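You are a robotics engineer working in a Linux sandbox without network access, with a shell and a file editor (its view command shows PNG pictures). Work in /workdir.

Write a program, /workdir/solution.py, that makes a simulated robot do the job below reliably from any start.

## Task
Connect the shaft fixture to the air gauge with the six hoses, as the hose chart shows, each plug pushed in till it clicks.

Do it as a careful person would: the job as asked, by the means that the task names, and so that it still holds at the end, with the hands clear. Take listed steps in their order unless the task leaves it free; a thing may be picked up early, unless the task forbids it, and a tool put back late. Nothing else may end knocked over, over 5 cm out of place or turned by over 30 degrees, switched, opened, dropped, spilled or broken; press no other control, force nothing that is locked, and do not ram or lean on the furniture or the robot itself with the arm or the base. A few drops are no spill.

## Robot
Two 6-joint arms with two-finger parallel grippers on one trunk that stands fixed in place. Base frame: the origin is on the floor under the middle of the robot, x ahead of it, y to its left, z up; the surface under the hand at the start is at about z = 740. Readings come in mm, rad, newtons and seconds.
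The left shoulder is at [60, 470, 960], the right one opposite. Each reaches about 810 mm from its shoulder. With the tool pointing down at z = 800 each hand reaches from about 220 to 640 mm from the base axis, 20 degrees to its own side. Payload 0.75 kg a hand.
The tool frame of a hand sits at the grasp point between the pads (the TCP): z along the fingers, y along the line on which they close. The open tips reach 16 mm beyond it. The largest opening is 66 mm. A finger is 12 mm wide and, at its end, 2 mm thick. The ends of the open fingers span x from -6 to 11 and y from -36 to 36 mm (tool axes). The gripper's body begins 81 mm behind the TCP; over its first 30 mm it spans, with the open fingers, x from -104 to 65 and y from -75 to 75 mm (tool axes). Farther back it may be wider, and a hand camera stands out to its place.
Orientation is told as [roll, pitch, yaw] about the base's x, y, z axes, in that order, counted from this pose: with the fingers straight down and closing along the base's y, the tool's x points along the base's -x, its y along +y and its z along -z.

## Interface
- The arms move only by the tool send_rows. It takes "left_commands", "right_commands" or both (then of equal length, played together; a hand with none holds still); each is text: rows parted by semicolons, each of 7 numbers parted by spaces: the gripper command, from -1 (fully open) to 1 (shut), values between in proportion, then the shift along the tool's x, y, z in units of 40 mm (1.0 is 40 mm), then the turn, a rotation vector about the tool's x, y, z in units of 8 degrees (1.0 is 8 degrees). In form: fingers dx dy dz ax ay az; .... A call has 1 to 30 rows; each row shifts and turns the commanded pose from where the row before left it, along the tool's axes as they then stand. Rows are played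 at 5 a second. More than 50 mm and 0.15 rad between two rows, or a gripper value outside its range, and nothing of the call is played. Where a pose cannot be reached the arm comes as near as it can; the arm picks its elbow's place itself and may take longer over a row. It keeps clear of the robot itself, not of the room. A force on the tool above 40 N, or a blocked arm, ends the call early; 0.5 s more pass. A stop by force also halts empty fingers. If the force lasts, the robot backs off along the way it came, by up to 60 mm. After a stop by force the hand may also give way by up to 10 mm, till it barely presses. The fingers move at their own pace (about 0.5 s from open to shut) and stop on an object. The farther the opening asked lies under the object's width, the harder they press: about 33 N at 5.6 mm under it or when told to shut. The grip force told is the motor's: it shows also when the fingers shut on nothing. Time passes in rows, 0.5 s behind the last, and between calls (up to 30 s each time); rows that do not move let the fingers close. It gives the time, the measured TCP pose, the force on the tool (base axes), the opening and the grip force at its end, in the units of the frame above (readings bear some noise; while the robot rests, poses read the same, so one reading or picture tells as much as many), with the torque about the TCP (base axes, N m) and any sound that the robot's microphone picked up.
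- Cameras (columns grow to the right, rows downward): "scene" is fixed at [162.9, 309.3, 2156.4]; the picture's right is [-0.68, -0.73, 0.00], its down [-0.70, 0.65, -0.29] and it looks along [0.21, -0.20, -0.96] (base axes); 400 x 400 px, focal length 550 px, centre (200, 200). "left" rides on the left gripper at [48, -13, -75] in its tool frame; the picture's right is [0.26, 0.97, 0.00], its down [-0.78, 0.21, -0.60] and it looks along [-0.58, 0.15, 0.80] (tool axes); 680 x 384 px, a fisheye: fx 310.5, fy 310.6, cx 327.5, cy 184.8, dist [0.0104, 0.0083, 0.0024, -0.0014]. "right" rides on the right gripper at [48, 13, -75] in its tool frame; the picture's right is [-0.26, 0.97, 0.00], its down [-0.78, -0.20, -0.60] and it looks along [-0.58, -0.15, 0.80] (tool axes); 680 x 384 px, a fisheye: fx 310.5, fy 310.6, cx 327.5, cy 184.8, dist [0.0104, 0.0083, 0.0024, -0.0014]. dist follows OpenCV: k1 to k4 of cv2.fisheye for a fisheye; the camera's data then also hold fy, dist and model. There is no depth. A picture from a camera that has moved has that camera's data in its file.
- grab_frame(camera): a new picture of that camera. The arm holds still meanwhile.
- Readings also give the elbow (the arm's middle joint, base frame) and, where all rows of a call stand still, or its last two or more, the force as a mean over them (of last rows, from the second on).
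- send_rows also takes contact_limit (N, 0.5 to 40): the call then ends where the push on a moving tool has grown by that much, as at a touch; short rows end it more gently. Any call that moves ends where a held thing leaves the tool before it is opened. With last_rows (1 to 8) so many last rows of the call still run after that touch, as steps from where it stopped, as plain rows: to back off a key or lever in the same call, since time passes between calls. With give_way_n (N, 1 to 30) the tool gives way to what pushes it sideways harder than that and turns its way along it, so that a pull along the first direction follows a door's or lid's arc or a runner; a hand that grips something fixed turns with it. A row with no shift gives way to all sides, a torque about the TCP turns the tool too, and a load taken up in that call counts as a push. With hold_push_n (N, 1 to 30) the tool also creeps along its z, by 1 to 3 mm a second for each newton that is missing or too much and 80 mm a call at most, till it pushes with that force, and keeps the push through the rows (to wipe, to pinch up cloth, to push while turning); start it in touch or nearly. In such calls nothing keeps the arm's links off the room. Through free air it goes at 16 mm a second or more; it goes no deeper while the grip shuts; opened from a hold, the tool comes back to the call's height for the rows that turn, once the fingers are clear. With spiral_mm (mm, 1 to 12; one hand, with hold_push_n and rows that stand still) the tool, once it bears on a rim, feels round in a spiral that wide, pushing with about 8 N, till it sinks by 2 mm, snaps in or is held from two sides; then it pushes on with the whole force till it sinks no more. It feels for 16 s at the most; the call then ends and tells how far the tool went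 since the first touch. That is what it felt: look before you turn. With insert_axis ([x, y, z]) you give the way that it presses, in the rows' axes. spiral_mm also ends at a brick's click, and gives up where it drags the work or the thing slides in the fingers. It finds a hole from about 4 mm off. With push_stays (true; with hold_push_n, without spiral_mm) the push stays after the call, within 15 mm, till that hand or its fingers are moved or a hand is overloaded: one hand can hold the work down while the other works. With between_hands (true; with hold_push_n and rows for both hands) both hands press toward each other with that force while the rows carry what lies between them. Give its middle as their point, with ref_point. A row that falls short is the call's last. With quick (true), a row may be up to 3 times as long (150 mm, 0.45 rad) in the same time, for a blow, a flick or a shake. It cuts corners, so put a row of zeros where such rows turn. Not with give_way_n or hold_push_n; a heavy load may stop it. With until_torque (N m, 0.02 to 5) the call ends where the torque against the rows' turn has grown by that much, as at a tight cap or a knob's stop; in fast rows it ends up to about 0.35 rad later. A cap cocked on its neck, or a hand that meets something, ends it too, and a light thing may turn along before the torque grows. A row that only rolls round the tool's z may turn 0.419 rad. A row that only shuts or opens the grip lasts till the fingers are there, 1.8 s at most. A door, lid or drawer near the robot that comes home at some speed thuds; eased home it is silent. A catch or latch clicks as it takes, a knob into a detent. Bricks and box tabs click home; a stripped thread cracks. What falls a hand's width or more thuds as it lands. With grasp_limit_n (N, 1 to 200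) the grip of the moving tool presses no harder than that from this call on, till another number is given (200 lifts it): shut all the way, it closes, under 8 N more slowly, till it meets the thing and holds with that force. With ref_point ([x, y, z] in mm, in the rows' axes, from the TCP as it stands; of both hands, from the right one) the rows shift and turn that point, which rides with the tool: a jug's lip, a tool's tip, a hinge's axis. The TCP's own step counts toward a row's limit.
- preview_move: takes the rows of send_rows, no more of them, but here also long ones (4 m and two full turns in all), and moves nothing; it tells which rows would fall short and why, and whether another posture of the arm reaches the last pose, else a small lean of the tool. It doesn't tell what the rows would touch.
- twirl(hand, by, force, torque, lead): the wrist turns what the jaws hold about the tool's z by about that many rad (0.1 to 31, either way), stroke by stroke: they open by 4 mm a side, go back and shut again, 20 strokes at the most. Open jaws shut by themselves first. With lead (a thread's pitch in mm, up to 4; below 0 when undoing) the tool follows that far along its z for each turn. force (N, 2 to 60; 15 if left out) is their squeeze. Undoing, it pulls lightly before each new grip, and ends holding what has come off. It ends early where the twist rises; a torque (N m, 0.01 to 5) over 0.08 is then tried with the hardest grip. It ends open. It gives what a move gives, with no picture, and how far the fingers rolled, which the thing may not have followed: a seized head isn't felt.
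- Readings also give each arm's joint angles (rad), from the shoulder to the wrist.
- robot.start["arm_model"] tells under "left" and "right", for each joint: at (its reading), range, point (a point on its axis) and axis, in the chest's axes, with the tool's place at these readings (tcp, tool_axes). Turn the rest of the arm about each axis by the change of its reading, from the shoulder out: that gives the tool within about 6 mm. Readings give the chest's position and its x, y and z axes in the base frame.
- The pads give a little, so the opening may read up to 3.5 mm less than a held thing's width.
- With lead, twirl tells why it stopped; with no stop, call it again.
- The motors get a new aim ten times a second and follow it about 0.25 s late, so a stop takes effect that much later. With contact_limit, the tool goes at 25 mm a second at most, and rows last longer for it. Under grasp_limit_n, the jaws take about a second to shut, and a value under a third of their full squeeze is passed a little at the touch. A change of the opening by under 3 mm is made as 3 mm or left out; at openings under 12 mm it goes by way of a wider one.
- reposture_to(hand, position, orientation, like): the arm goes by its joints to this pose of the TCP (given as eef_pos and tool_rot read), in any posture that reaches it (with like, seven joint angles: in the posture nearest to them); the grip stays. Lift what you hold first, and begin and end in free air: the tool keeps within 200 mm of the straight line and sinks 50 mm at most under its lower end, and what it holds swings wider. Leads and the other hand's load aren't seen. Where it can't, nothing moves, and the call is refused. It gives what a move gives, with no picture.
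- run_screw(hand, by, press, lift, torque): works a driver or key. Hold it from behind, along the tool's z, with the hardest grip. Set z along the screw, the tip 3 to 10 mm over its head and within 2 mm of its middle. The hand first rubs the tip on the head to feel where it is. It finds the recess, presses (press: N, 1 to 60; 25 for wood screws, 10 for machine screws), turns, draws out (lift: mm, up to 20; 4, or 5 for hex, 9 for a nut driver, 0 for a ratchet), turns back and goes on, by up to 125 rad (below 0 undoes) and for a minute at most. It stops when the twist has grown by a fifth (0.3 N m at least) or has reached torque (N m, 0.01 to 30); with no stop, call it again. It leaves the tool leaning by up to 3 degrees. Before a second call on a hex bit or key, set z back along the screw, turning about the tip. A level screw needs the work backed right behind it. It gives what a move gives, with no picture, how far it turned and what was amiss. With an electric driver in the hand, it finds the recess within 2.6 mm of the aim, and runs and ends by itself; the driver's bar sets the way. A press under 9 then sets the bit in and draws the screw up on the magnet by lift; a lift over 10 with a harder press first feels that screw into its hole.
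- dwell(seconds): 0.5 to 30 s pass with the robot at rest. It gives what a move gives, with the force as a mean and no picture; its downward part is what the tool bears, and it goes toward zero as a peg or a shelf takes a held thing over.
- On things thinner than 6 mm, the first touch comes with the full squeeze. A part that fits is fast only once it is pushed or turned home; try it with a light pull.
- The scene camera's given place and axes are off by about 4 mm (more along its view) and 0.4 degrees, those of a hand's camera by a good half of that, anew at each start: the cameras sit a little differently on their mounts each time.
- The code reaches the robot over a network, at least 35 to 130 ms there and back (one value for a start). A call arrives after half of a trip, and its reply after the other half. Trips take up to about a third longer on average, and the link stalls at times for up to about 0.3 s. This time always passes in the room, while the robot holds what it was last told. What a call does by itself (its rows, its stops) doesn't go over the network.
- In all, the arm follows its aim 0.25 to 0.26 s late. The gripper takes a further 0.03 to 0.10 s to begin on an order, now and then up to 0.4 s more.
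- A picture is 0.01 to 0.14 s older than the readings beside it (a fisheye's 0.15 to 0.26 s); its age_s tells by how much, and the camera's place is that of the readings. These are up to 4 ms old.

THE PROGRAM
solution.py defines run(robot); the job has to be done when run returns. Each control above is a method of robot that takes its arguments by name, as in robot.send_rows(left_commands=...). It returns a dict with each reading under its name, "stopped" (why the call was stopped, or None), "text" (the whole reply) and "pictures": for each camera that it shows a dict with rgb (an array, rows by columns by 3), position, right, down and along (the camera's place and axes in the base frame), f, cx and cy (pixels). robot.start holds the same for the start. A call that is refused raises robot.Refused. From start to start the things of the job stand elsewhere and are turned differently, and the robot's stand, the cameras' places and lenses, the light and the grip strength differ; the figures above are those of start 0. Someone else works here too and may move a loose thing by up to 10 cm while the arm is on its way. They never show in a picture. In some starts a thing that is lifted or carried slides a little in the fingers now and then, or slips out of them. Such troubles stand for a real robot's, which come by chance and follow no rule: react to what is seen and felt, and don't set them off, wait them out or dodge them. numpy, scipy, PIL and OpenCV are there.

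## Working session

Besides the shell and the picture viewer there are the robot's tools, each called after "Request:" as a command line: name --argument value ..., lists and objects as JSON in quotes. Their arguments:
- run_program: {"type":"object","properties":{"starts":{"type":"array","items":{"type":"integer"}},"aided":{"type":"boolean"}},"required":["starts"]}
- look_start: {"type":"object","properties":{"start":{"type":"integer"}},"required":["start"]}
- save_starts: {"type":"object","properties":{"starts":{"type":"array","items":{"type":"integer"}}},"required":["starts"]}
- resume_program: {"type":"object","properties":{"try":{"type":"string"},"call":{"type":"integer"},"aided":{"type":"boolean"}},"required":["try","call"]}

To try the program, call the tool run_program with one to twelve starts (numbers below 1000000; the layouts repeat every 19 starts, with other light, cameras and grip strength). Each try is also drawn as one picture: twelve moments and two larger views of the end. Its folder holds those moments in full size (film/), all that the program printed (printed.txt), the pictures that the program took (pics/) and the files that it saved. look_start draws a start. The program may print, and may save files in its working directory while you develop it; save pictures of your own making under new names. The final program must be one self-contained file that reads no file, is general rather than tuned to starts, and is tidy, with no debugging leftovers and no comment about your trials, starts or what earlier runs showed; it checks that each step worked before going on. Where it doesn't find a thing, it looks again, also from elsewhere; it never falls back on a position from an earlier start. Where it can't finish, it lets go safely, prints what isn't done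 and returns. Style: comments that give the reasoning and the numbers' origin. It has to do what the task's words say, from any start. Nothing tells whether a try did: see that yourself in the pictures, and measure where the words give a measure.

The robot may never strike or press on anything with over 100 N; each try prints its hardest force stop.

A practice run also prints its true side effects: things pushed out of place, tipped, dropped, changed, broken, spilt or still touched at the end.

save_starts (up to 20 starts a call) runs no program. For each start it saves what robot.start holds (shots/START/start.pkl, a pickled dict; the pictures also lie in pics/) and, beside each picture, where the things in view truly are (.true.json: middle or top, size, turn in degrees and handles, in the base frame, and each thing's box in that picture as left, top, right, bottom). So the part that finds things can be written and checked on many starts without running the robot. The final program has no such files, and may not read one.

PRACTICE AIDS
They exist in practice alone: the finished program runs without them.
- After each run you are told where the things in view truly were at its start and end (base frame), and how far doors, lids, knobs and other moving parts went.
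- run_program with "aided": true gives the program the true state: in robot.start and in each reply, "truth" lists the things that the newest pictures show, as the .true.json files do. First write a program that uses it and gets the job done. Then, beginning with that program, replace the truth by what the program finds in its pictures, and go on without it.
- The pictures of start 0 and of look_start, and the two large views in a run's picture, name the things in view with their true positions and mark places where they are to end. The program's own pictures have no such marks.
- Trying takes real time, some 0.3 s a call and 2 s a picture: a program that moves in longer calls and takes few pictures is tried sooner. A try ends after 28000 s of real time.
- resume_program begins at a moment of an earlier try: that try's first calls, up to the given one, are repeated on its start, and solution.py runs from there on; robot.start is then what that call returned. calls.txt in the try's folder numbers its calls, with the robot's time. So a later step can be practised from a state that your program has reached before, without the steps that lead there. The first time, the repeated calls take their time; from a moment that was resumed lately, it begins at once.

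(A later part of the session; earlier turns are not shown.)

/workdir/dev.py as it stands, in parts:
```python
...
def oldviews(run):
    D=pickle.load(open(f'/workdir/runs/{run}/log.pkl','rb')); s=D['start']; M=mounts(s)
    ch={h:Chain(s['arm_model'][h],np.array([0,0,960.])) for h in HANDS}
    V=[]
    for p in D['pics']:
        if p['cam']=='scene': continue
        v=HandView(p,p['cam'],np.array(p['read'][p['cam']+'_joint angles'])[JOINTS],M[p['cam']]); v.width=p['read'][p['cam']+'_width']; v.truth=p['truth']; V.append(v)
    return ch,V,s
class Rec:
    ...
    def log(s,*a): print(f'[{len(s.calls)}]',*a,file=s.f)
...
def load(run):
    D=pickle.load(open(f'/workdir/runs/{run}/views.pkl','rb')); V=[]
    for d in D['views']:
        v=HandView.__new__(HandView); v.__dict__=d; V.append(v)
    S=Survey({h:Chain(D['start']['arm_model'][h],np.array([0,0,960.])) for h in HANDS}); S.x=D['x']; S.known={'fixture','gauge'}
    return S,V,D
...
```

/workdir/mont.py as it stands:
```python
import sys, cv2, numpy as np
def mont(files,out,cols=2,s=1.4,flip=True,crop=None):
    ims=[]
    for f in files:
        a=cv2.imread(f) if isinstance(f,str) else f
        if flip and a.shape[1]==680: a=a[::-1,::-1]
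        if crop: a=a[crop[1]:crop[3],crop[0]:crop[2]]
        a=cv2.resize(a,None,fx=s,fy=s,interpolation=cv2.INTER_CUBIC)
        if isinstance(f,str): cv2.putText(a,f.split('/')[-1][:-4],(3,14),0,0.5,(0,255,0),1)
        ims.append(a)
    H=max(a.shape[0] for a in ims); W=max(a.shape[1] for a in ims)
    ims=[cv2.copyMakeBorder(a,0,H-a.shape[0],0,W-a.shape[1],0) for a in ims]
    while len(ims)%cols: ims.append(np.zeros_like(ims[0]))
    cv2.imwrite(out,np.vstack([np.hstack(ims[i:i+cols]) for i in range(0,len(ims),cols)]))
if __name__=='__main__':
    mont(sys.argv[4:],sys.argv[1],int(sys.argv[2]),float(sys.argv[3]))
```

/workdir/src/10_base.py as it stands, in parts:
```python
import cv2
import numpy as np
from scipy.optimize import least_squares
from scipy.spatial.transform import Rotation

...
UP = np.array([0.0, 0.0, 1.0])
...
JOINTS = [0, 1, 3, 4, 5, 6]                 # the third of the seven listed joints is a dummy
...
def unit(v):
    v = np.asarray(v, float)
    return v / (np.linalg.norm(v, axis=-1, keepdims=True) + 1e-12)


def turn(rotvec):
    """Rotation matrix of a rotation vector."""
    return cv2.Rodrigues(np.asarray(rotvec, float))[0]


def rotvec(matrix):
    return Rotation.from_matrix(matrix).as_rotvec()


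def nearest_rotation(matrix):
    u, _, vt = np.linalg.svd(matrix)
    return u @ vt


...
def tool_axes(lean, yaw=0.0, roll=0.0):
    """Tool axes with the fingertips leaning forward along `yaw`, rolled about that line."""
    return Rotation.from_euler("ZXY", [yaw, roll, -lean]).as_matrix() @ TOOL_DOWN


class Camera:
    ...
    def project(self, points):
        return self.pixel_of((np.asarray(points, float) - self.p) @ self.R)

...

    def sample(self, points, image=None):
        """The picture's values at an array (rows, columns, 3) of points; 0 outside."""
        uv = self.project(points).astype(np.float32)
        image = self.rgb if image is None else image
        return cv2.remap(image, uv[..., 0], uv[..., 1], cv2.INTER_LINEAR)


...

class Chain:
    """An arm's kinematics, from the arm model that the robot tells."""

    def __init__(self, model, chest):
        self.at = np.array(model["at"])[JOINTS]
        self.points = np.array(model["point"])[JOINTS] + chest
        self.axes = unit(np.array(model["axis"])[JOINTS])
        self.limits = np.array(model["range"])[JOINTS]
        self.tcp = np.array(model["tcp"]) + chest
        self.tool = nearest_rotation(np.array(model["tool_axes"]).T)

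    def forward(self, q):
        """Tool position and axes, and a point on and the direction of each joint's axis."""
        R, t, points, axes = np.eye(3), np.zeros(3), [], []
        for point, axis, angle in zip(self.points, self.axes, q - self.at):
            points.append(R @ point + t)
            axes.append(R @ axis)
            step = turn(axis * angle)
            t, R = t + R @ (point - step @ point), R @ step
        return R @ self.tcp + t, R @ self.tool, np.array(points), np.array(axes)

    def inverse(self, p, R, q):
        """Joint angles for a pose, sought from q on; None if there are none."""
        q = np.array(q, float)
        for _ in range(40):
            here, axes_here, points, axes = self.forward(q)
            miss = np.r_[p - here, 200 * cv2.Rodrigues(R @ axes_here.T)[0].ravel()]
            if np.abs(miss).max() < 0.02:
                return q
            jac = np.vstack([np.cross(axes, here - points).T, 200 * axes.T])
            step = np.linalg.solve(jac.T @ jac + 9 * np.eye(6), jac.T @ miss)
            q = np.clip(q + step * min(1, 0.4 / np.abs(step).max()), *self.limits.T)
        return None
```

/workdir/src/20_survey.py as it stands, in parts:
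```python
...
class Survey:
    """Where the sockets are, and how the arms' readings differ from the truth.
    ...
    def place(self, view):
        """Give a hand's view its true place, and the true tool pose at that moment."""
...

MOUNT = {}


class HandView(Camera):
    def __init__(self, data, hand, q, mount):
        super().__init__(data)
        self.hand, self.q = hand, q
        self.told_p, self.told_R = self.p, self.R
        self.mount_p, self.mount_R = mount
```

```bash
cd /workdir; python - <<'E'
s=open('src/10_base.py').read()
i=s.index('class Chain:')
s=s[:i]+'''class Chain:
    """An arm's kinematics, from the arm model that the robot tells."""

    def __init__(self, model, chest):
        self.at = np.array(model["at"])[JOINTS]
        self.points = np.array(model["point"])[JOINTS] + chest
        self.axes = unit(np.array(model["axis"])[JOINTS])
        self.limits = np.array(model["range"])[JOINTS]
        self.tcp = np.array(model["tcp"]) + chest
        self.tool = nearest_rotation(np.array(model["tool_axes"]).T)
        self.shoulder, elbow, wrist = self.points[[1, 2, 4]]
        self.links = np.linalg.norm([elbow - self.shoulder, wrist - elbow], axis=1)
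        self.wrist_in_tool = (wrist - self.tcp) @ self.tool

    def forward(self, q):
        """Tool position and axes, and a point on and the direction of each joint's axis."""
        R, t, points, axes = np.eye(3), np.zeros(3), [], []
        for point, axis, angle in zip(self.points, self.axes, q - self.at):
            points.append(R @ point + t)
            axes.append(R @ axis)
            step = turn(axis * angle)
            t, R = t + R @ (point - step @ point), R @ step
        return R @ self.tcp + t, R @ self.tool, np.array(points), np.array(axes)

    def stretch(self, p, R):
        """How many mm the wrist lies short of the arm's full length."""
        return self.links.sum() - np.linalg.norm(p + R @ self.wrist_in_tool - self.shoulder)

    def inverse(self, p, R):
        """Joint angles for a pose, with the elbow up and the wrist bent down; None if too far."""
        if self.stretch(p, R) < 0.5:
            return None
        line = p + R @ self.wrist_in_tool - self.shoulder
        span, (upper, fore) = np.linalg.norm(line), self.links
        radial = unit(np.cross(self.axes[1], UP))
        rise = [np.arctan2(link[2], link @ radial) for link in np.diff(self.points[[1, 2, 4]], axis=0)]
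        upper_rise = np.arcsin(line[2] / span) + np.arccos((upper ** 2 + span ** 2 - fore ** 2) / (2 * upper * span))
        bend = np.arccos((span ** 2 - upper ** 2 - fore ** 2) / (2 * upper * fore))
        swing = np.arctan2(line[1], line[0]) - np.arctan2(radial[1], radial[0])
        q = np.r_[self.at[:3] + [swing * self.axes[0, 2], rise[0] - upper_rise, bend - (rise[0] - rise[1])], 0, 0, 0]
        # With the wrist straight, its three turns are Euler angles about the forearm.
        _, straight, _, axes = self.forward(q)
        basis = nearest_rotation(np.c_[np.cross(axes[4], axes[3]), axes[4], axes[3]])
        m = basis.T @ R @ straight.T @ basis
        q[3:] = np.arctan2(m[1, 2], m[0, 2]), np.arccos(np.clip(m[2, 2], -1, 1)), np.arctan2(m[2, 1], -m[2, 0])
        q[5] *= np.sign(axes[3] @ axes[5])
        return q
'''
open('src/10_base.py','w').write(s)
s=open('src/20_survey.py').read().replace("MOUNT = {}\n\n\n","")
open('src/20_survey.py','w').write(s)
E
cat > t13.py <<'E'
exec(open('src/10_base.py').read())
import pickle,time
np.set_printoptions(precision=3,suppress=True)
s=pickle.load(open('shots/3/start.pkl','rb')); rng=np.random.default_rng(0)
for h,sg in (('left',1),('right',-1)):
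    ch=Chain(s['arm_model'][h],np.array([0,0,960.])); print(ch.links,ch.wrist_in_tool); E=[]; t=time.time()
    for i in range(200):
        q=rng.uniform([-1,-0.5,0.4,-2,0.2,-3],[1.5,1.2,2.5,2,2,3]); p,R,_,_=ch.forward(q); q2=ch.inverse(p,R); p2,R2,_,_=ch.forward(q2)
        E.append(np.r_[np.abs(q2-q).max(),np.linalg.norm(p2-p),np.linalg.norm(rotvec(R2@R.T))])
    print(np.max(E,0),np.median(E,0),(time.time()-t)/200)
    for y in (-20,0,20,40,75):
        print(y,[round(ch.stretch(np.array([515,sg*y,796.]),tool_axes(np.radians(l)))) for l in (15,20,25,30,35)], [round(ch.stretch(np.array([515,sg*y,796.]),tool_axes(np.radians(25),0,sg*np.radians(r)))) for r in (-10,10)])
E
python t13.py
```

```text
[305.866 299.989] [  -0.063   -0.027 -199.764]
[3.217 0.14  0.   ] [0.    0.072 0.   ] 0.0005223917961120606
-20 [-29, -19, -9, 1, 9] [16, -34]
0 [-14, -3, 7, 17, 25] [31, -18]
20 [1, 12, 23, 32, 42] [47, -2]
40 [16, 27, 38, 48, 57] [61, 14]
75 [41, 53, 64, 75, 84] [86, 41]
[305.897 299.957] [  -0.078    0.021 -199.747]
[3.53  0.149 0.   ] [0.    0.069 0.   ] 0.0004930245876312256
-20 [-29, -19, -9, 1, 9] [16, -34]
0 [-14, -3, 7, 17, 25] [31, -18]
20 [1, 12, 23, 32, 42] [47, -2]
40 [16, 27, 38, 48, 57] [61, 14]
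75 [41, 53, 64, 75, 84] [86, 41]
```

```bash
cd /workdir; cat > src/15_shapes.py <<'E'
class Solid:
    """A convex body, given by its corners."""

    def __init__(self, corners):
        self.corners = np.array(corners, float)
        hull = ConvexHull(self.corners)
        self.planes = np.unique(hull.equations.round(5), axis=0)
        normals = hull.equations[:, :3]
        pairs = [(i, j, np.delete(hull.simplices[i], k)) for i, row in enumerate(hull.neighbors)
                 for k, j in enumerate(row) if i < j and normals[i] @ normals[j] < 0.999]
        self.edges = np.array([self.corners[ends] for _, _, ends in pairs])
        self.sides = np.array([normals[[i, j]] for i, j, _ in pairs])

    def outline(self, eye, creases=True):
        """The edges that show from `eye`, cut into pieces of 5 mm at most."""
        facing = (unit(eye - self.edges[:, :1]) * self.sides).sum(-1) > 0
        sharp = creases & ((self.sides[:, 0] * self.sides[:, 1]).sum(-1) < 0.75)
        pieces = []
        for a, b in self.edges[facing.any(1) & (sharp | ~facing.all(1))]:
            cuts = np.linspace(a, b, int(np.ceil(np.linalg.norm(b - a) / 5)) + 1)
            pieces += zip(cuts, cuts[1:])
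        return np.array(pieces).reshape(-1, 2, 3)

    def hides(self, eye, points, margin=-0.2):
        """Which lines of sight pass through the body, grown by `margin` mm."""
        outside = self.planes[:, :3] @ eye + self.planes[:, 3] - margin
        rate = (points - eye) @ self.planes[:, :3].T + 1e-9
        crossing = -outside / rate
        return np.where(rate < 0, crossing, 0).max(-1) < np.where(rate > 0, crossing, 1).min(-1).clip(max=1)


def lathe(sides, *rings):
    """A body round the x axis through rings of (x, radius), with a corner on the y axis."""
    angles = np.arange(sides) * 2 * np.pi / sides
    return Solid([(x, r * np.cos(a), r * np.sin(a)) for x, r in rings for a in angles])


# A plug, as measured in the hand cameras' pictures, with its middle at 0 and its tip at +x:
# brass nipple, brass hexagon (14 mm across the flats), coloured boot.
PLUG_TIP, PLUG_SHOULDER, PLUG_RADIUS = 25.0, 11.0, 7.0
PLUG = (lathe(16, (PLUG_TIP, 4.0), (PLUG_SHOULDER, 4.0)),
        lathe(6, (PLUG_SHOULDER, 8.08), (-13.0, 8.08)),
        lathe(16, (-13.0, 6.5), (-17.0, 6.2), (-25.0, 4.0)))


def finger(side, opening):
    """A finger's wedge and its knuckle in the tool frame, as triangulated in the pictures."""
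    wedge = [(-0.8, 0, 15.5), (8.5, 0, 15.5), (-0.8, 1, 15.5), (8.5, 1, 15.5),
             (-14, 0, -75), (30, 0, -75), (-14, 38, -75), (28, 38, -75)]
    knuckle = [(x, y, z) for y in (0, 27) for x, z in ((20, -42), (28, -46), (30, -56), (22, -75), (10, -75))]
    return [Solid((np.array(part) + [0, opening / 2, 0]) * [1, side, 1]) for part in (wedge, knuckle)]


@functools.lru_cache(maxsize=None)
def fingers(opening):
    return finger(1, opening) + finger(-1, opening)


def edge_strength(view, pieces, reach):
    """How much the colour changes across each piece of edge, at offsets of up to `reach` pixels.

    Gives the pieces' unit normals in the picture, their lengths, and the strengths (0 to 1) at
    steps of a quarter pixel. Logarithms make a change count alike in light and shade.
    """
    ends = view.project(pieces)
    along = ends[:, 1] - ends[:, 0]
    normals = unit(along[:, ::-1] * [1, -1])
    offsets = np.arange(-4 * reach - 3, 4 * reach + 4) / 4
    change = 0
    for share in (0.1, 0.3, 0.5, 0.7, 0.9):
        uv = ((ends[:, 0] + share * along)[:, None] + offsets[:, None] * normals[:, None]).astype(np.float32)
        line = cv2.remap(view.log_rgb, uv[..., 0], uv[..., 1], cv2.INTER_LINEAR, borderMode=cv2.BORDER_REPLICATE)
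        change = change + (line[:, 6:] - line[:, :-6]) / 5
    change = np.linalg.norm(change, axis=-1)
    return normals, np.linalg.norm(along, axis=1), change / (change + 0.15)


def fit_edges(view, pieces_at, pose_of, x, spread):
    """Lay a body's edges on those of a picture; gives the best x and the edges' mean strength.

    pose_of(x) places the body, pieces_at(p, R) lists its visible edges (in its own frame), and
    `spread` tells how far each number of x may be off. Many trial values are scored at once,
    since each shifts each piece of edge along its normal in proportion.
    """
    first, x, spread = np.array(x, float), np.array(x, float), np.array(spread, float)
    draws = np.random.default_rng(0).normal(size=(2500, len(x)))
    draws[0] = 0
    strength = 0.0
    for scale in (1.0, 0.4, 0.15, 0.06):
        p, R = pose_of(x)
        pieces = pieces_at(p, R)
        pieces = pieces[view.shows(p + pieces.mean(1) @ R.T)]
        if len(pieces) < 8:
            return x, 0.0
        middles = [view.project(q + pieces.mean(1) @ S.T) for q, S in map(pose_of, [x, *(x + np.diag(spread) / 50)])]
        moves = (np.array(middles[1:]) - middles[0]) * 50
        reach = int(min(40, 2 + 3 * scale * np.linalg.norm(moves, axis=(0, 2)).max()))
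        normals, lengths, table = edge_strength(view, p + pieces @ R.T, reach)
        steps = scale * draws
        cells = np.rint(4 * (steps @ (moves * normals).sum(-1) + reach)).astype(int).clip(0, 8 * reach)
        scores = table[np.arange(len(pieces)), cells] @ lengths / lengths.sum()
        best = np.argmax(scores - 0.003 * (((x - first) / spread + steps) ** 2).sum(1))
        x, strength = x + steps[best] * spread, scores[best]
    return x, strength


def plug_edges(view, p, R):
    """The pieces of edge that a plug at this pose shows, past itself and past the fingers."""
    eye = (view.p - p) @ R
    pieces = np.concatenate([part.outline(eye) for part in PLUG])
    middles = pieces.mean(1)
    hidden = np.any([part.hides(eye, middles) for part in PLUG], axis=0)
    return pieces[~hidden & ~view.behind_fingers(p + middles @ R.T, 0.3)]
E
python - <<'E'
s=open('src/10_base.py').read()
s=s.replace("import cv2\nimport numpy as np\nfrom scipy.optimize import least_squares\n","import functools\n\nimport cv2\nimport numpy as np\nfrom scipy.optimize import least_squares\nfrom scipy.spatial import ConvexHull\n")
s=s.replace('''    def sample(self, points, image=None):''','''    def shows(self, points):
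        """Which points fall into the picture, and inside the fisheye's round field."""
        uv = self.project(points)
        inside = ((uv > 2) & (uv < np.array(self.rgb.shape[1::-1]) - 3)).all(-1)
        return inside & (np.linalg.norm(uv - self.centre, axis=-1) < 335)

    @functools.cached_property
    def log_rgb(self):
        return np.log(cv2.GaussianBlur(self.rgb.astype(np.float32), (0, 0), 0.7) + 15)

    def sample(self, points, image=None):''')
open('src/10_base.py','w').write(s)
s=open('src/20_survey.py').read()
i=s.index('class HandView')
s=s[:i]+'''class HandView(Camera):
    """A hand camera's picture with the arm's readings; Survey.place gives it its true place."""

    def __init__(self, data, hand, q, width, mount):
        super().__init__(data)
        self.hand, self.q, self.width = hand, q, width
        self.told_p, self.told_R = self.p, self.R
        self.mount_p, self.mount_R = mount

    def behind_fingers(self, points, margin):
        eye, points = (self.p - self.tool_p) @ self.tool_R, (points - self.tool_p) @ self.tool_R
        return np.any([part.hides(eye, points, margin) for part in fingers(round(self.width))], axis=0)
'''
open('src/20_survey.py','w').write(s)
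s=open('dev.py').read()
s=s.replace("[JOINTS],M[p['cam']]); v.width=p['read'][p['cam']+'_width'];","[JOINTS],p['read'][p['cam']+'_width'],M[p['cam']]);")
s+='''
def draw(view,sets,box=None,s=4,gamma=0.7):
    """sets: list of (pieces in world, colour)."""
    a=(255*(view.rgb/255.)**gamma).astype(np.uint8)[...,::-1]
    if box is None:
        c=view.project(sets[0][0].reshape(-1,3)); c=(c.max(0)+c.min(0))/2; box=(int(c[0]-55),int(c[1]-70),110,140)
    M=np.array([[s,0,-box[0]*s],[0,s,-box[1]*s]],float); a=cv2.warpAffine(a,M,(int(box[2]*s),int(box[3]*s)),flags=cv2.INTER_CUBIC)
    for P,col in sets:
        for u in (view.project(P)-box[:2])*s: cv2.line(a,tuple((u[0]*16).astype(int).tolist()),tuple((u[1]*16).astype(int).tolist()),col,1,cv2.LINE_AA,4)
    return np.ascontiguousarray(a[::-1,::-1])
'''
open('dev.py','w').write(s)
E
cat > t14.py <<'E'
from dev import *
from mont import mont
S,V,D=load('005_start0'); ims=[]
for i in range(7,14):
    v=S.place(V[i]); 
    if i<=10:
        pose=lambda x:(np.array([x[0],x[1],747.]),turn([0,0,x[2]]))
        t=time.time(); x,sc=fit_edges(v,lambda p,R:plug_edges(v,p,R),pose,[409,101,-0.25],[3,3,0.1]); print(i,x,sc,v.width,time.time()-t)
        p,R=pose(x); inp=(p-v.tool_p)@v.tool_R; inR=v.tool_R.T@R
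    else:
        pose=lambda x:(v.tool_p+v.tool_R@(inp+x[:3]),v.tool_R@inR@turn(x[3:]))
        x,sc=fit_edges(v,lambda p,R:plug_edges(v,p,R),pose,np.zeros(6),[1.5,0.7,1.5,0.05,0.05,0.03]); print(i,inp+x[:3],np.degrees(x[3:]),sc)
        p,R=pose(x)
    ims.append(draw(v,[(p+plug_edges(v,p,R)@R.T,(0,255,0))]))
    if i in(7,9,13): ims.append(draw(v,[(p+plug_edges(v,p,R)[:]@R.T,(0,255,0))][:1],gamma=0.7)); ims[-1]=draw(v,[],box=tuple((lambda c:(int(c[0]-55),int(c[1]-70),110,140))((lambda c:(c.max(0)+c.min(0))/2)(v.project((p+plug_edges(v,p,R)@R.T).reshape(-1,3))))))
mont(ims,'v/a.png',5,0.9,flip=False)
E
python t14.py
```

```text
7 [409.16 101.51  -0.23] 0.7151454628291282 33.9 0.026510238647460938
8 [409.64 101.08  -0.22] 0.70455166202427 33.9 0.025017261505126953
9 [409.27 100.7   -0.23] 0.7060392664019901 33.9 0.024872779846191406
10 [409.08  95.73  -0.26] 0.6732444069881212 14.6 0.022343158721923828
11 [-6.23  1.63 16.89] [-0.29 -0.72 -0.46] 0.7020934248825788
12 [-6.35  1.81 17.09] [-0.25 -0.74 -0.11] 0.7276314627285846
13 [-5.85  1.75 16.36] [0.19 0.14 0.19] 0.6888561225064527
```

View /workdir/v/a.png

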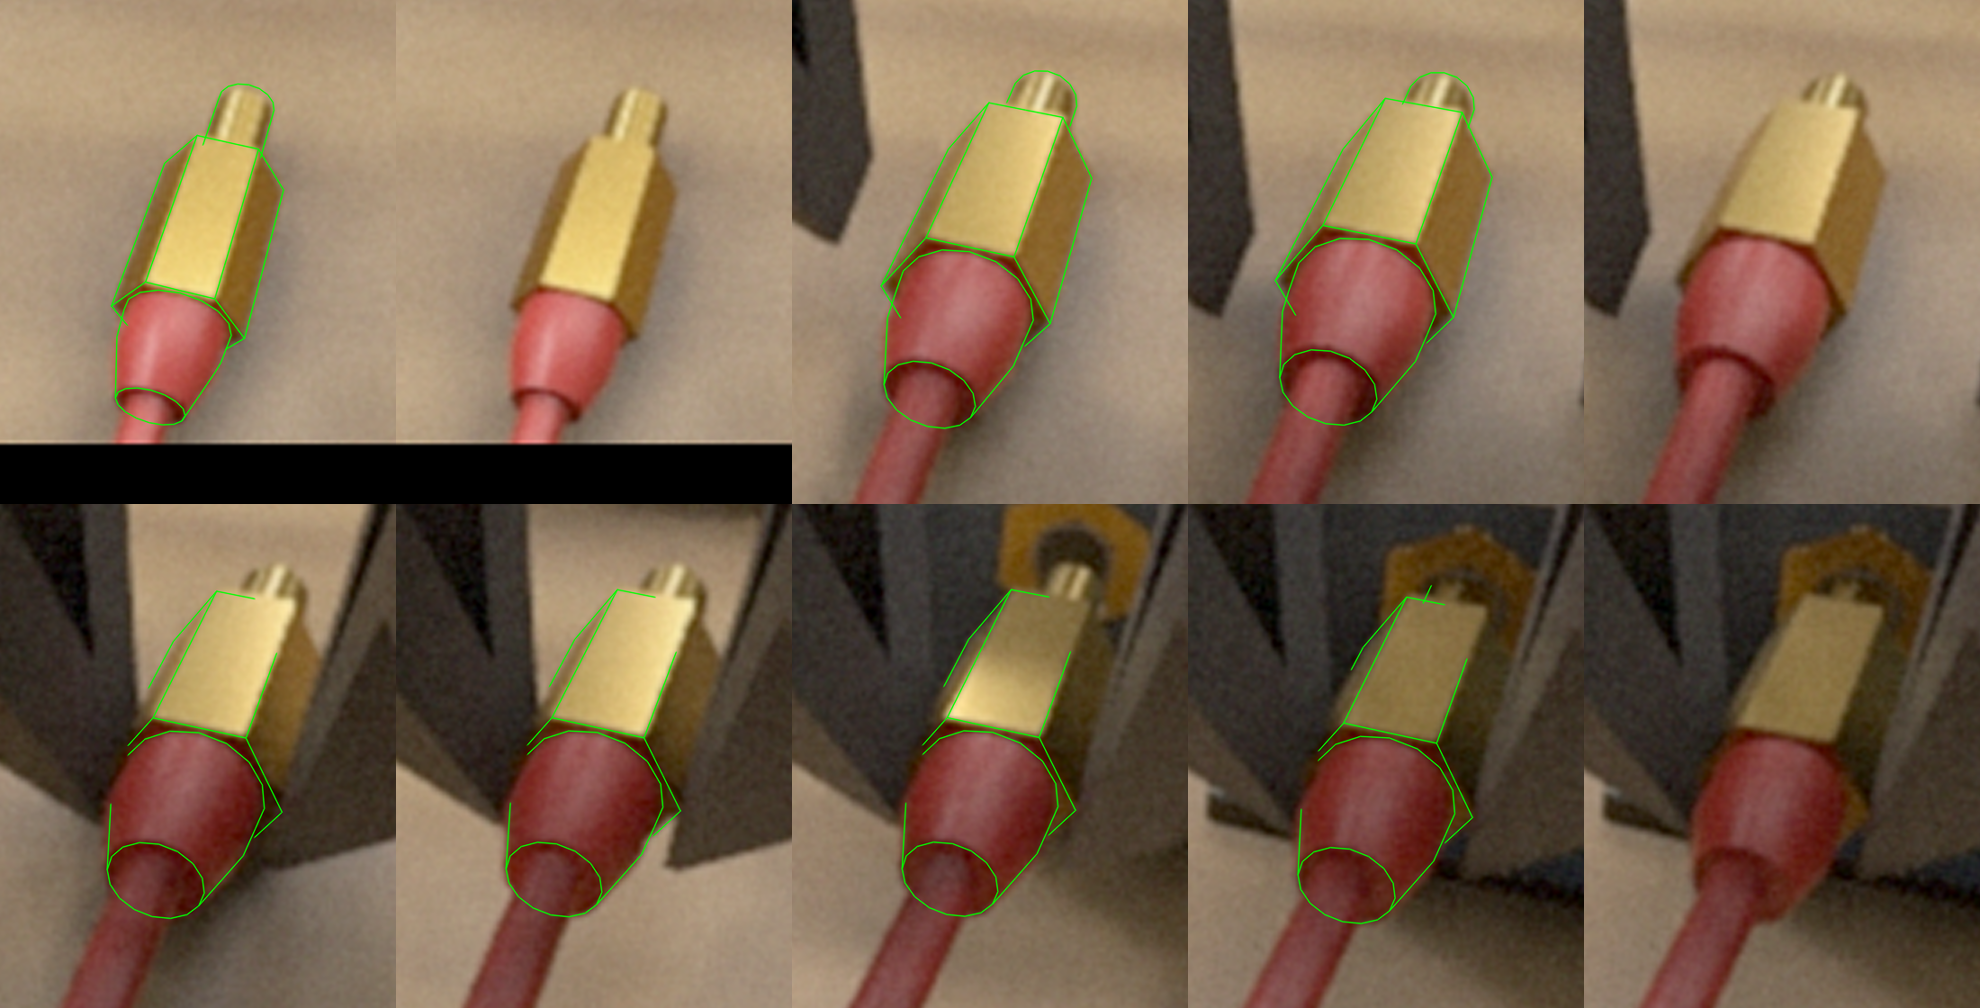

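```bash
cd /workdir; cat >> src/15_shapes.py <<'E'


def finger_edges(view, p, R):
    """The outline of the fingers' ends against the bench, with the tool at this pose."""
    eye, parts = (view.p - p) @ R, fingers(round(view.width, 1))
    pieces = np.concatenate([wedge.outline(eye, creases=False) for wedge in parts[::2]])
    middles = pieces.mean(1)
    return pieces[(middles[:, 2] > -30) & ~np.any([knuckle.hides(eye, middles, 2) for knuckle in parts[1::2]], axis=0)]
E
cat > t15.py <<'E'
from dev import *
from mont import mont
ims=[]
for run in ('003_start0','003_start11'):
  ch,V,s=oldviews(run); S=Survey(ch); S.x=pickle.load(open(f'v/x_{run}.pkl','rb'))
  for h in HANDS:
    L=[v for v in V if v.hand==h]
    for k,v in enumerate(L[-9:-1]):
        S.place(v); pose=lambda x:(v.tool_p+v.tool_R@x,v.tool_R)
        x,sc=fit_edges(v,lambda p,R:finger_edges(v,p,R),pose,np.zeros(3),[2.5]*3); print(run,h,v.width,x,round(sc,2))
        p,R=pose(x)
        if k in(3,6) and run=='003_start0':
            E=[(p+np.concatenate([q.outline((v.p-p)@R,False) for q in fingers(round(v.width,1))])@R.T,(0,0,255)),(p+finger_edges(v,p,R)@R.T,(0,255,0))]
            ims.append(draw(v,E,box=(20,60,620,324),s=1.6))
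mont(ims,'v/a.png',2,1,flip=False)
E
python t15.py
```

```text
003_start0 left 66.1 [-0.84 -0.06  1.93] 0.74
003_start0 left 66.1 [-0.11  0.12  0.32] 0.62
003_start0 left 66.1 [-0.93  0.03  2.27] 0.66
003_start0 left 50.1 [-0.19 -0.14  0.14] 0.78
003_start0 left 33.0 [ 0.44  0.08 -1.31] 0.86
003_start0 left 23.0 [ 1.2   0.04 -3.26] 0.86
003_start0 left 15.1 [ 1.37 -0.37 -3.51] 0.81
003_start0 left 5.9 [0.16 0.47 0.08] 0.79
003_start0 right 66.1 [-1.    1.29  3.67] 0.64
003_start0 right 66.1 [-0.39  0.88  1.47] 0.7
003_start0 right 66.1 [-1.13  1.29  3.98] 0.74
003_start0 right 50.1 [-0.56  1.08  1.61] 0.77
003_start0 right 33.0 [-0.05  0.81  0.71] 0.85
003_start0 right 23.0 [ 0.59  0.9  -1.  ] 0.85
003_start0 right 15.1 [ 1.66  1.74 -3.94] 0.81
003_start0 right 5.9 [ 0.78  0.86 -0.86] 0.77
003_start11 left 66.0 [-0.85 -0.2  -0.54] 0.74
003_start11 left 66.0 [-1.38 -0.28  1.41] 0.63
003_start11 left 66.0 [-1.48 -0.15  1.11] 0.64
003_start11 left 50.0 [-0.56 -0.21 -1.47] 0.76
003_start11 left 33.0 [ 0.07 -0.11 -2.69] 0.84
003_start11 left 23.1 [ 0.73  0.01 -4.38] 0.86
003_start11 left 15.0 [ 1.02 -0.42 -4.9 ] 0.8
003_start11 left 6.1 [-0.4   0.38 -1.13] 0.79
003_start11 right 66.0 [-1.41  1.28  3.76] 0.66
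003_start11 right 66.0 [-0.69  0.88  1.08] 0.68
003_start11 right 66.0 [-1.16  1.22  2.94] 0.69
003_start11 right 50.0 [-0.56  1.37  0.88] 0.72
003_start11 right 33.0 [ 0.09  1.15 -0.89] 0.76
003_start11 right 23.1 [ 0.11  0.77 -0.92] 0.86
003_start11 right 15.0 [ 0.85  1.48 -3.02] 0.84
003_start11 right 6.1 [ 0.52  1.12 -1.79] 0.79
```

View /workdir/v/a.png

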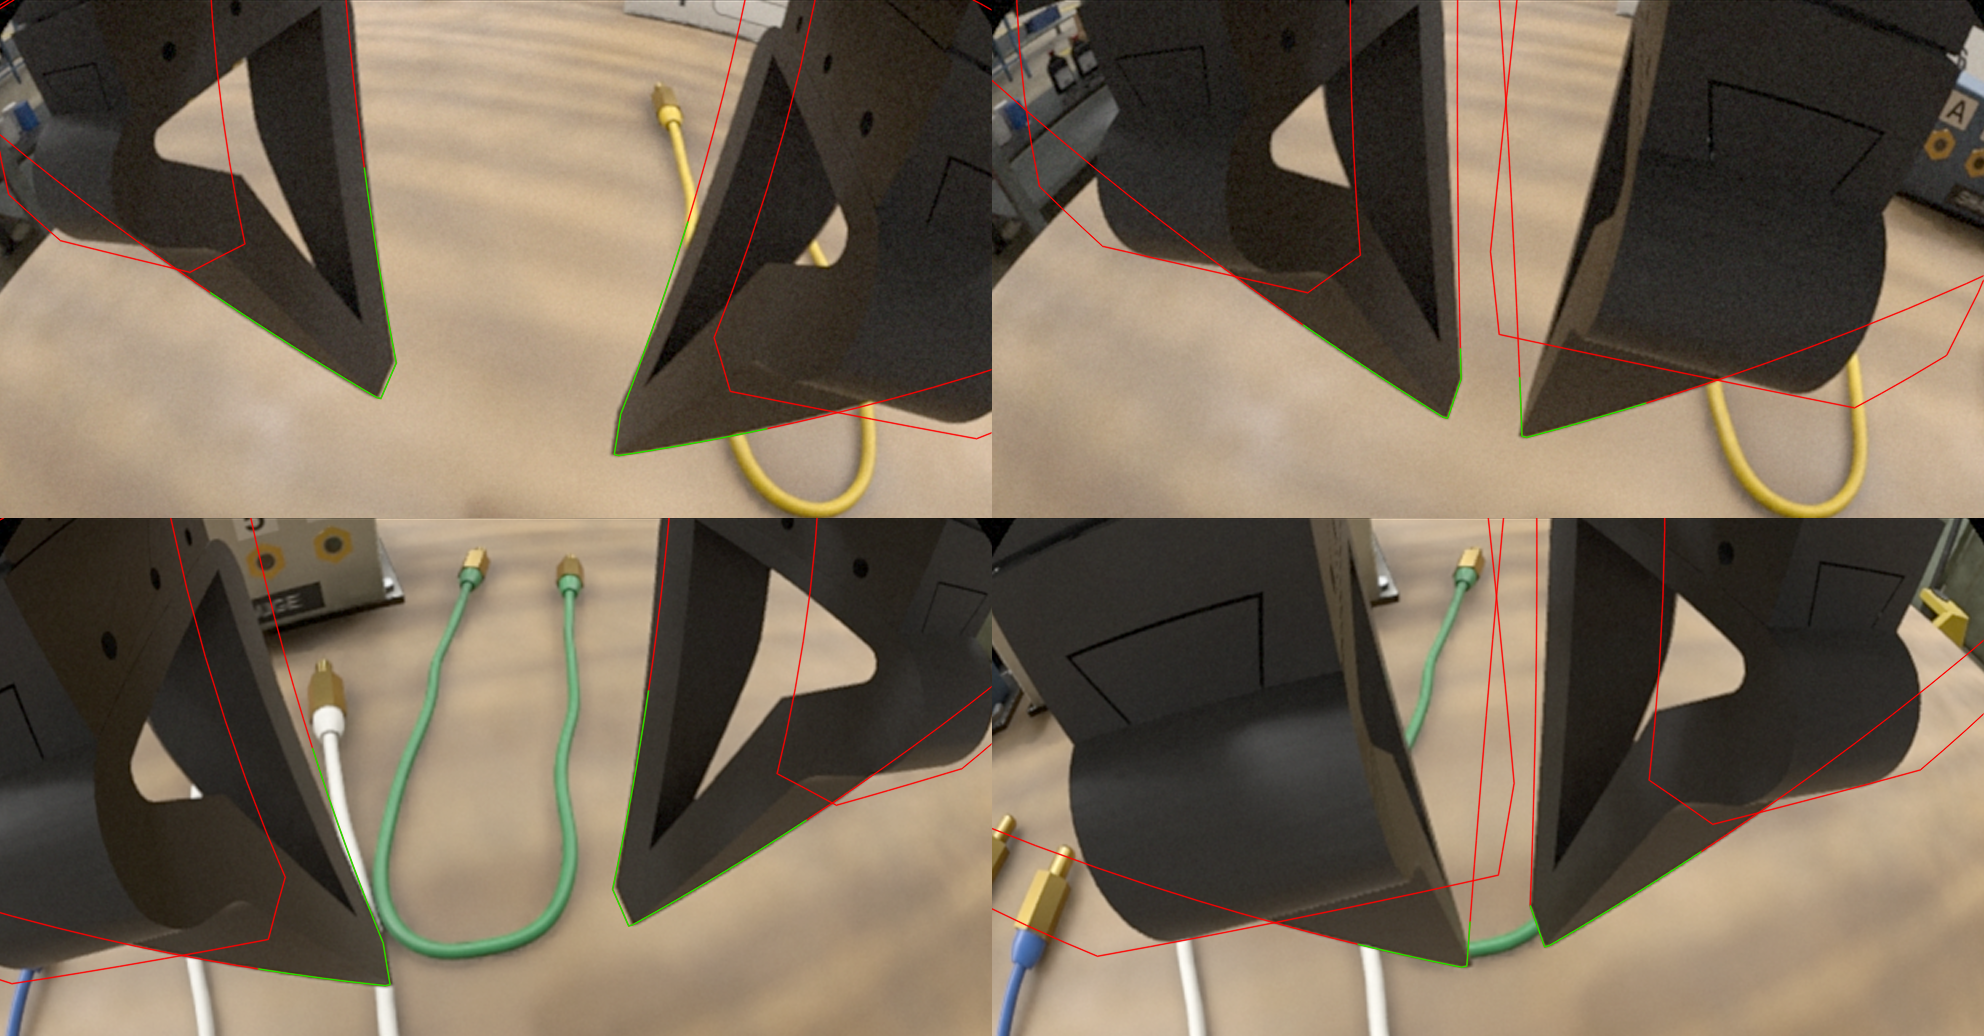

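```bash
cd /workdir; cat > t16.py <<'E'
from dev import *
from mont import mont
W=[]
for run in ('003_start0','003_start11'):
  ch,V,s=oldviews(run); S=Survey(ch); S.x=pickle.load(open(f'v/x_{run}.pkl','rb'))
  for h in HANDS:
    W.append([S.place(v) for v in [v for v in V if v.hand==h][-9:-1]])
def verts(s,side,w):
    xf,xr,yi,yo,Xf,Xr,Yf,Yr,Yo,zf=s
    return (np.array([(xf,yi,zf),(xr,yi,16),(xr,yo,16),(Xf,Yf,-40),(Xr,Yr,-40),(Xr,Yo,-40)])+[0,w/2,0])*[1,side,1]
def pieces(v,s,sh):
    out=[]; eye=(v.p-v.tool_p)@v.tool_R
    for side in (1,-1):
        P=verts(s,side,v.width); near=eye[1]*side>v.width/2+1
        if near: E=[(1,4),(2,5)]
        elif eye[1]*side>v.width/2-5: E=[(2,5)]
        else: E=[(0,1),(0,3),(2,5)]
        for a,b in E:
            c=np.linspace(P[a],P[a]+(P[b]-P[a])*(0.55 if (a,b)==(2,5) else 1),3 if (a,b)==(0,1) else 7); out+=zip(c,c[1:])
    return v.tool_p+(np.array(out)+sh)@v.tool_R.T
x=np.r_[[-0.8,8.5,0,1,-9,22,1,1,24,16],[0,0,0],[0,1,1],[0,0,-2],[0,1,0]].astype(float)
for reach in (8,5,3,2,2):
    obs=[]
    for k,L in enumerate(W):
        for v in L:
            P=pieces(v,x[:10],x[10+3*k:13+3*k]); n,l,t=edge_strength(v,P,reach); j=t.argmax(1)
            obs.append((k,v,n,view_off:=(view_mid:=v.project(P).mean(1)*n).sum(1)+(j/4-reach),t.max(1)>0.6))
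    def res(x):
        r=[((v.project(pieces(v,x[:10],x[10+3*k:13+3*k])).mean(1)*n).sum(1)-o)[m] for k,v,n,o,m in obs]
        return np.r_[np.concatenate(r),10*x[10::3].mean(),(x[3]-x[2]-1)*0.5]
    r=least_squares(res,x,loss='soft_l1',f_scale=0.4); x=r.x; print(x[:10],x[10:],np.median(np.abs(r.fun)))
E
python t16.py
```

```text
[ -1.85   7.8    0.2    2.25 -18.96  19.76   4.63   1.17  25.26  16.18] [ 0.12  0.62 -0.01  0.15  0.48  0.86 -0.3   0.47 -1.53  0.03  0.51  0.13] 0.18641676324398304
[ -1.91   7.78   0.2    2.08 -21.28  19.54   5.5    1.21  25.47  16.04] [ 0.12  0.65  0.1   0.15  0.46  0.95 -0.27  0.5  -1.48 -0.01  0.47  0.33] 0.18121305377452757
[ -1.92   7.74   0.21   2.16 -21.34  19.55   5.52   1.13  25.46  16.07] [ 0.12  0.66  0.12  0.15  0.46  0.94 -0.29  0.5  -1.44  0.01  0.48  0.27] 0.23204908855292317
[ -1.88   7.81   0.18   2.   -21.4   19.41   5.55   1.23  25.81  15.91] [ 0.12  0.66  0.12  0.15  0.46  0.95 -0.28  0.49 -1.47  0.01  0.47  0.32] 0.22513565289996507
[ -1.88   7.79   0.19   2.11 -21.42  19.44   5.55   1.28  25.79  16.08] [ 0.13  0.66  0.05  0.16  0.46  0.88 -0.29  0.5  -1.51  0.01  0.47  0.26] 0.2381107317255271
```

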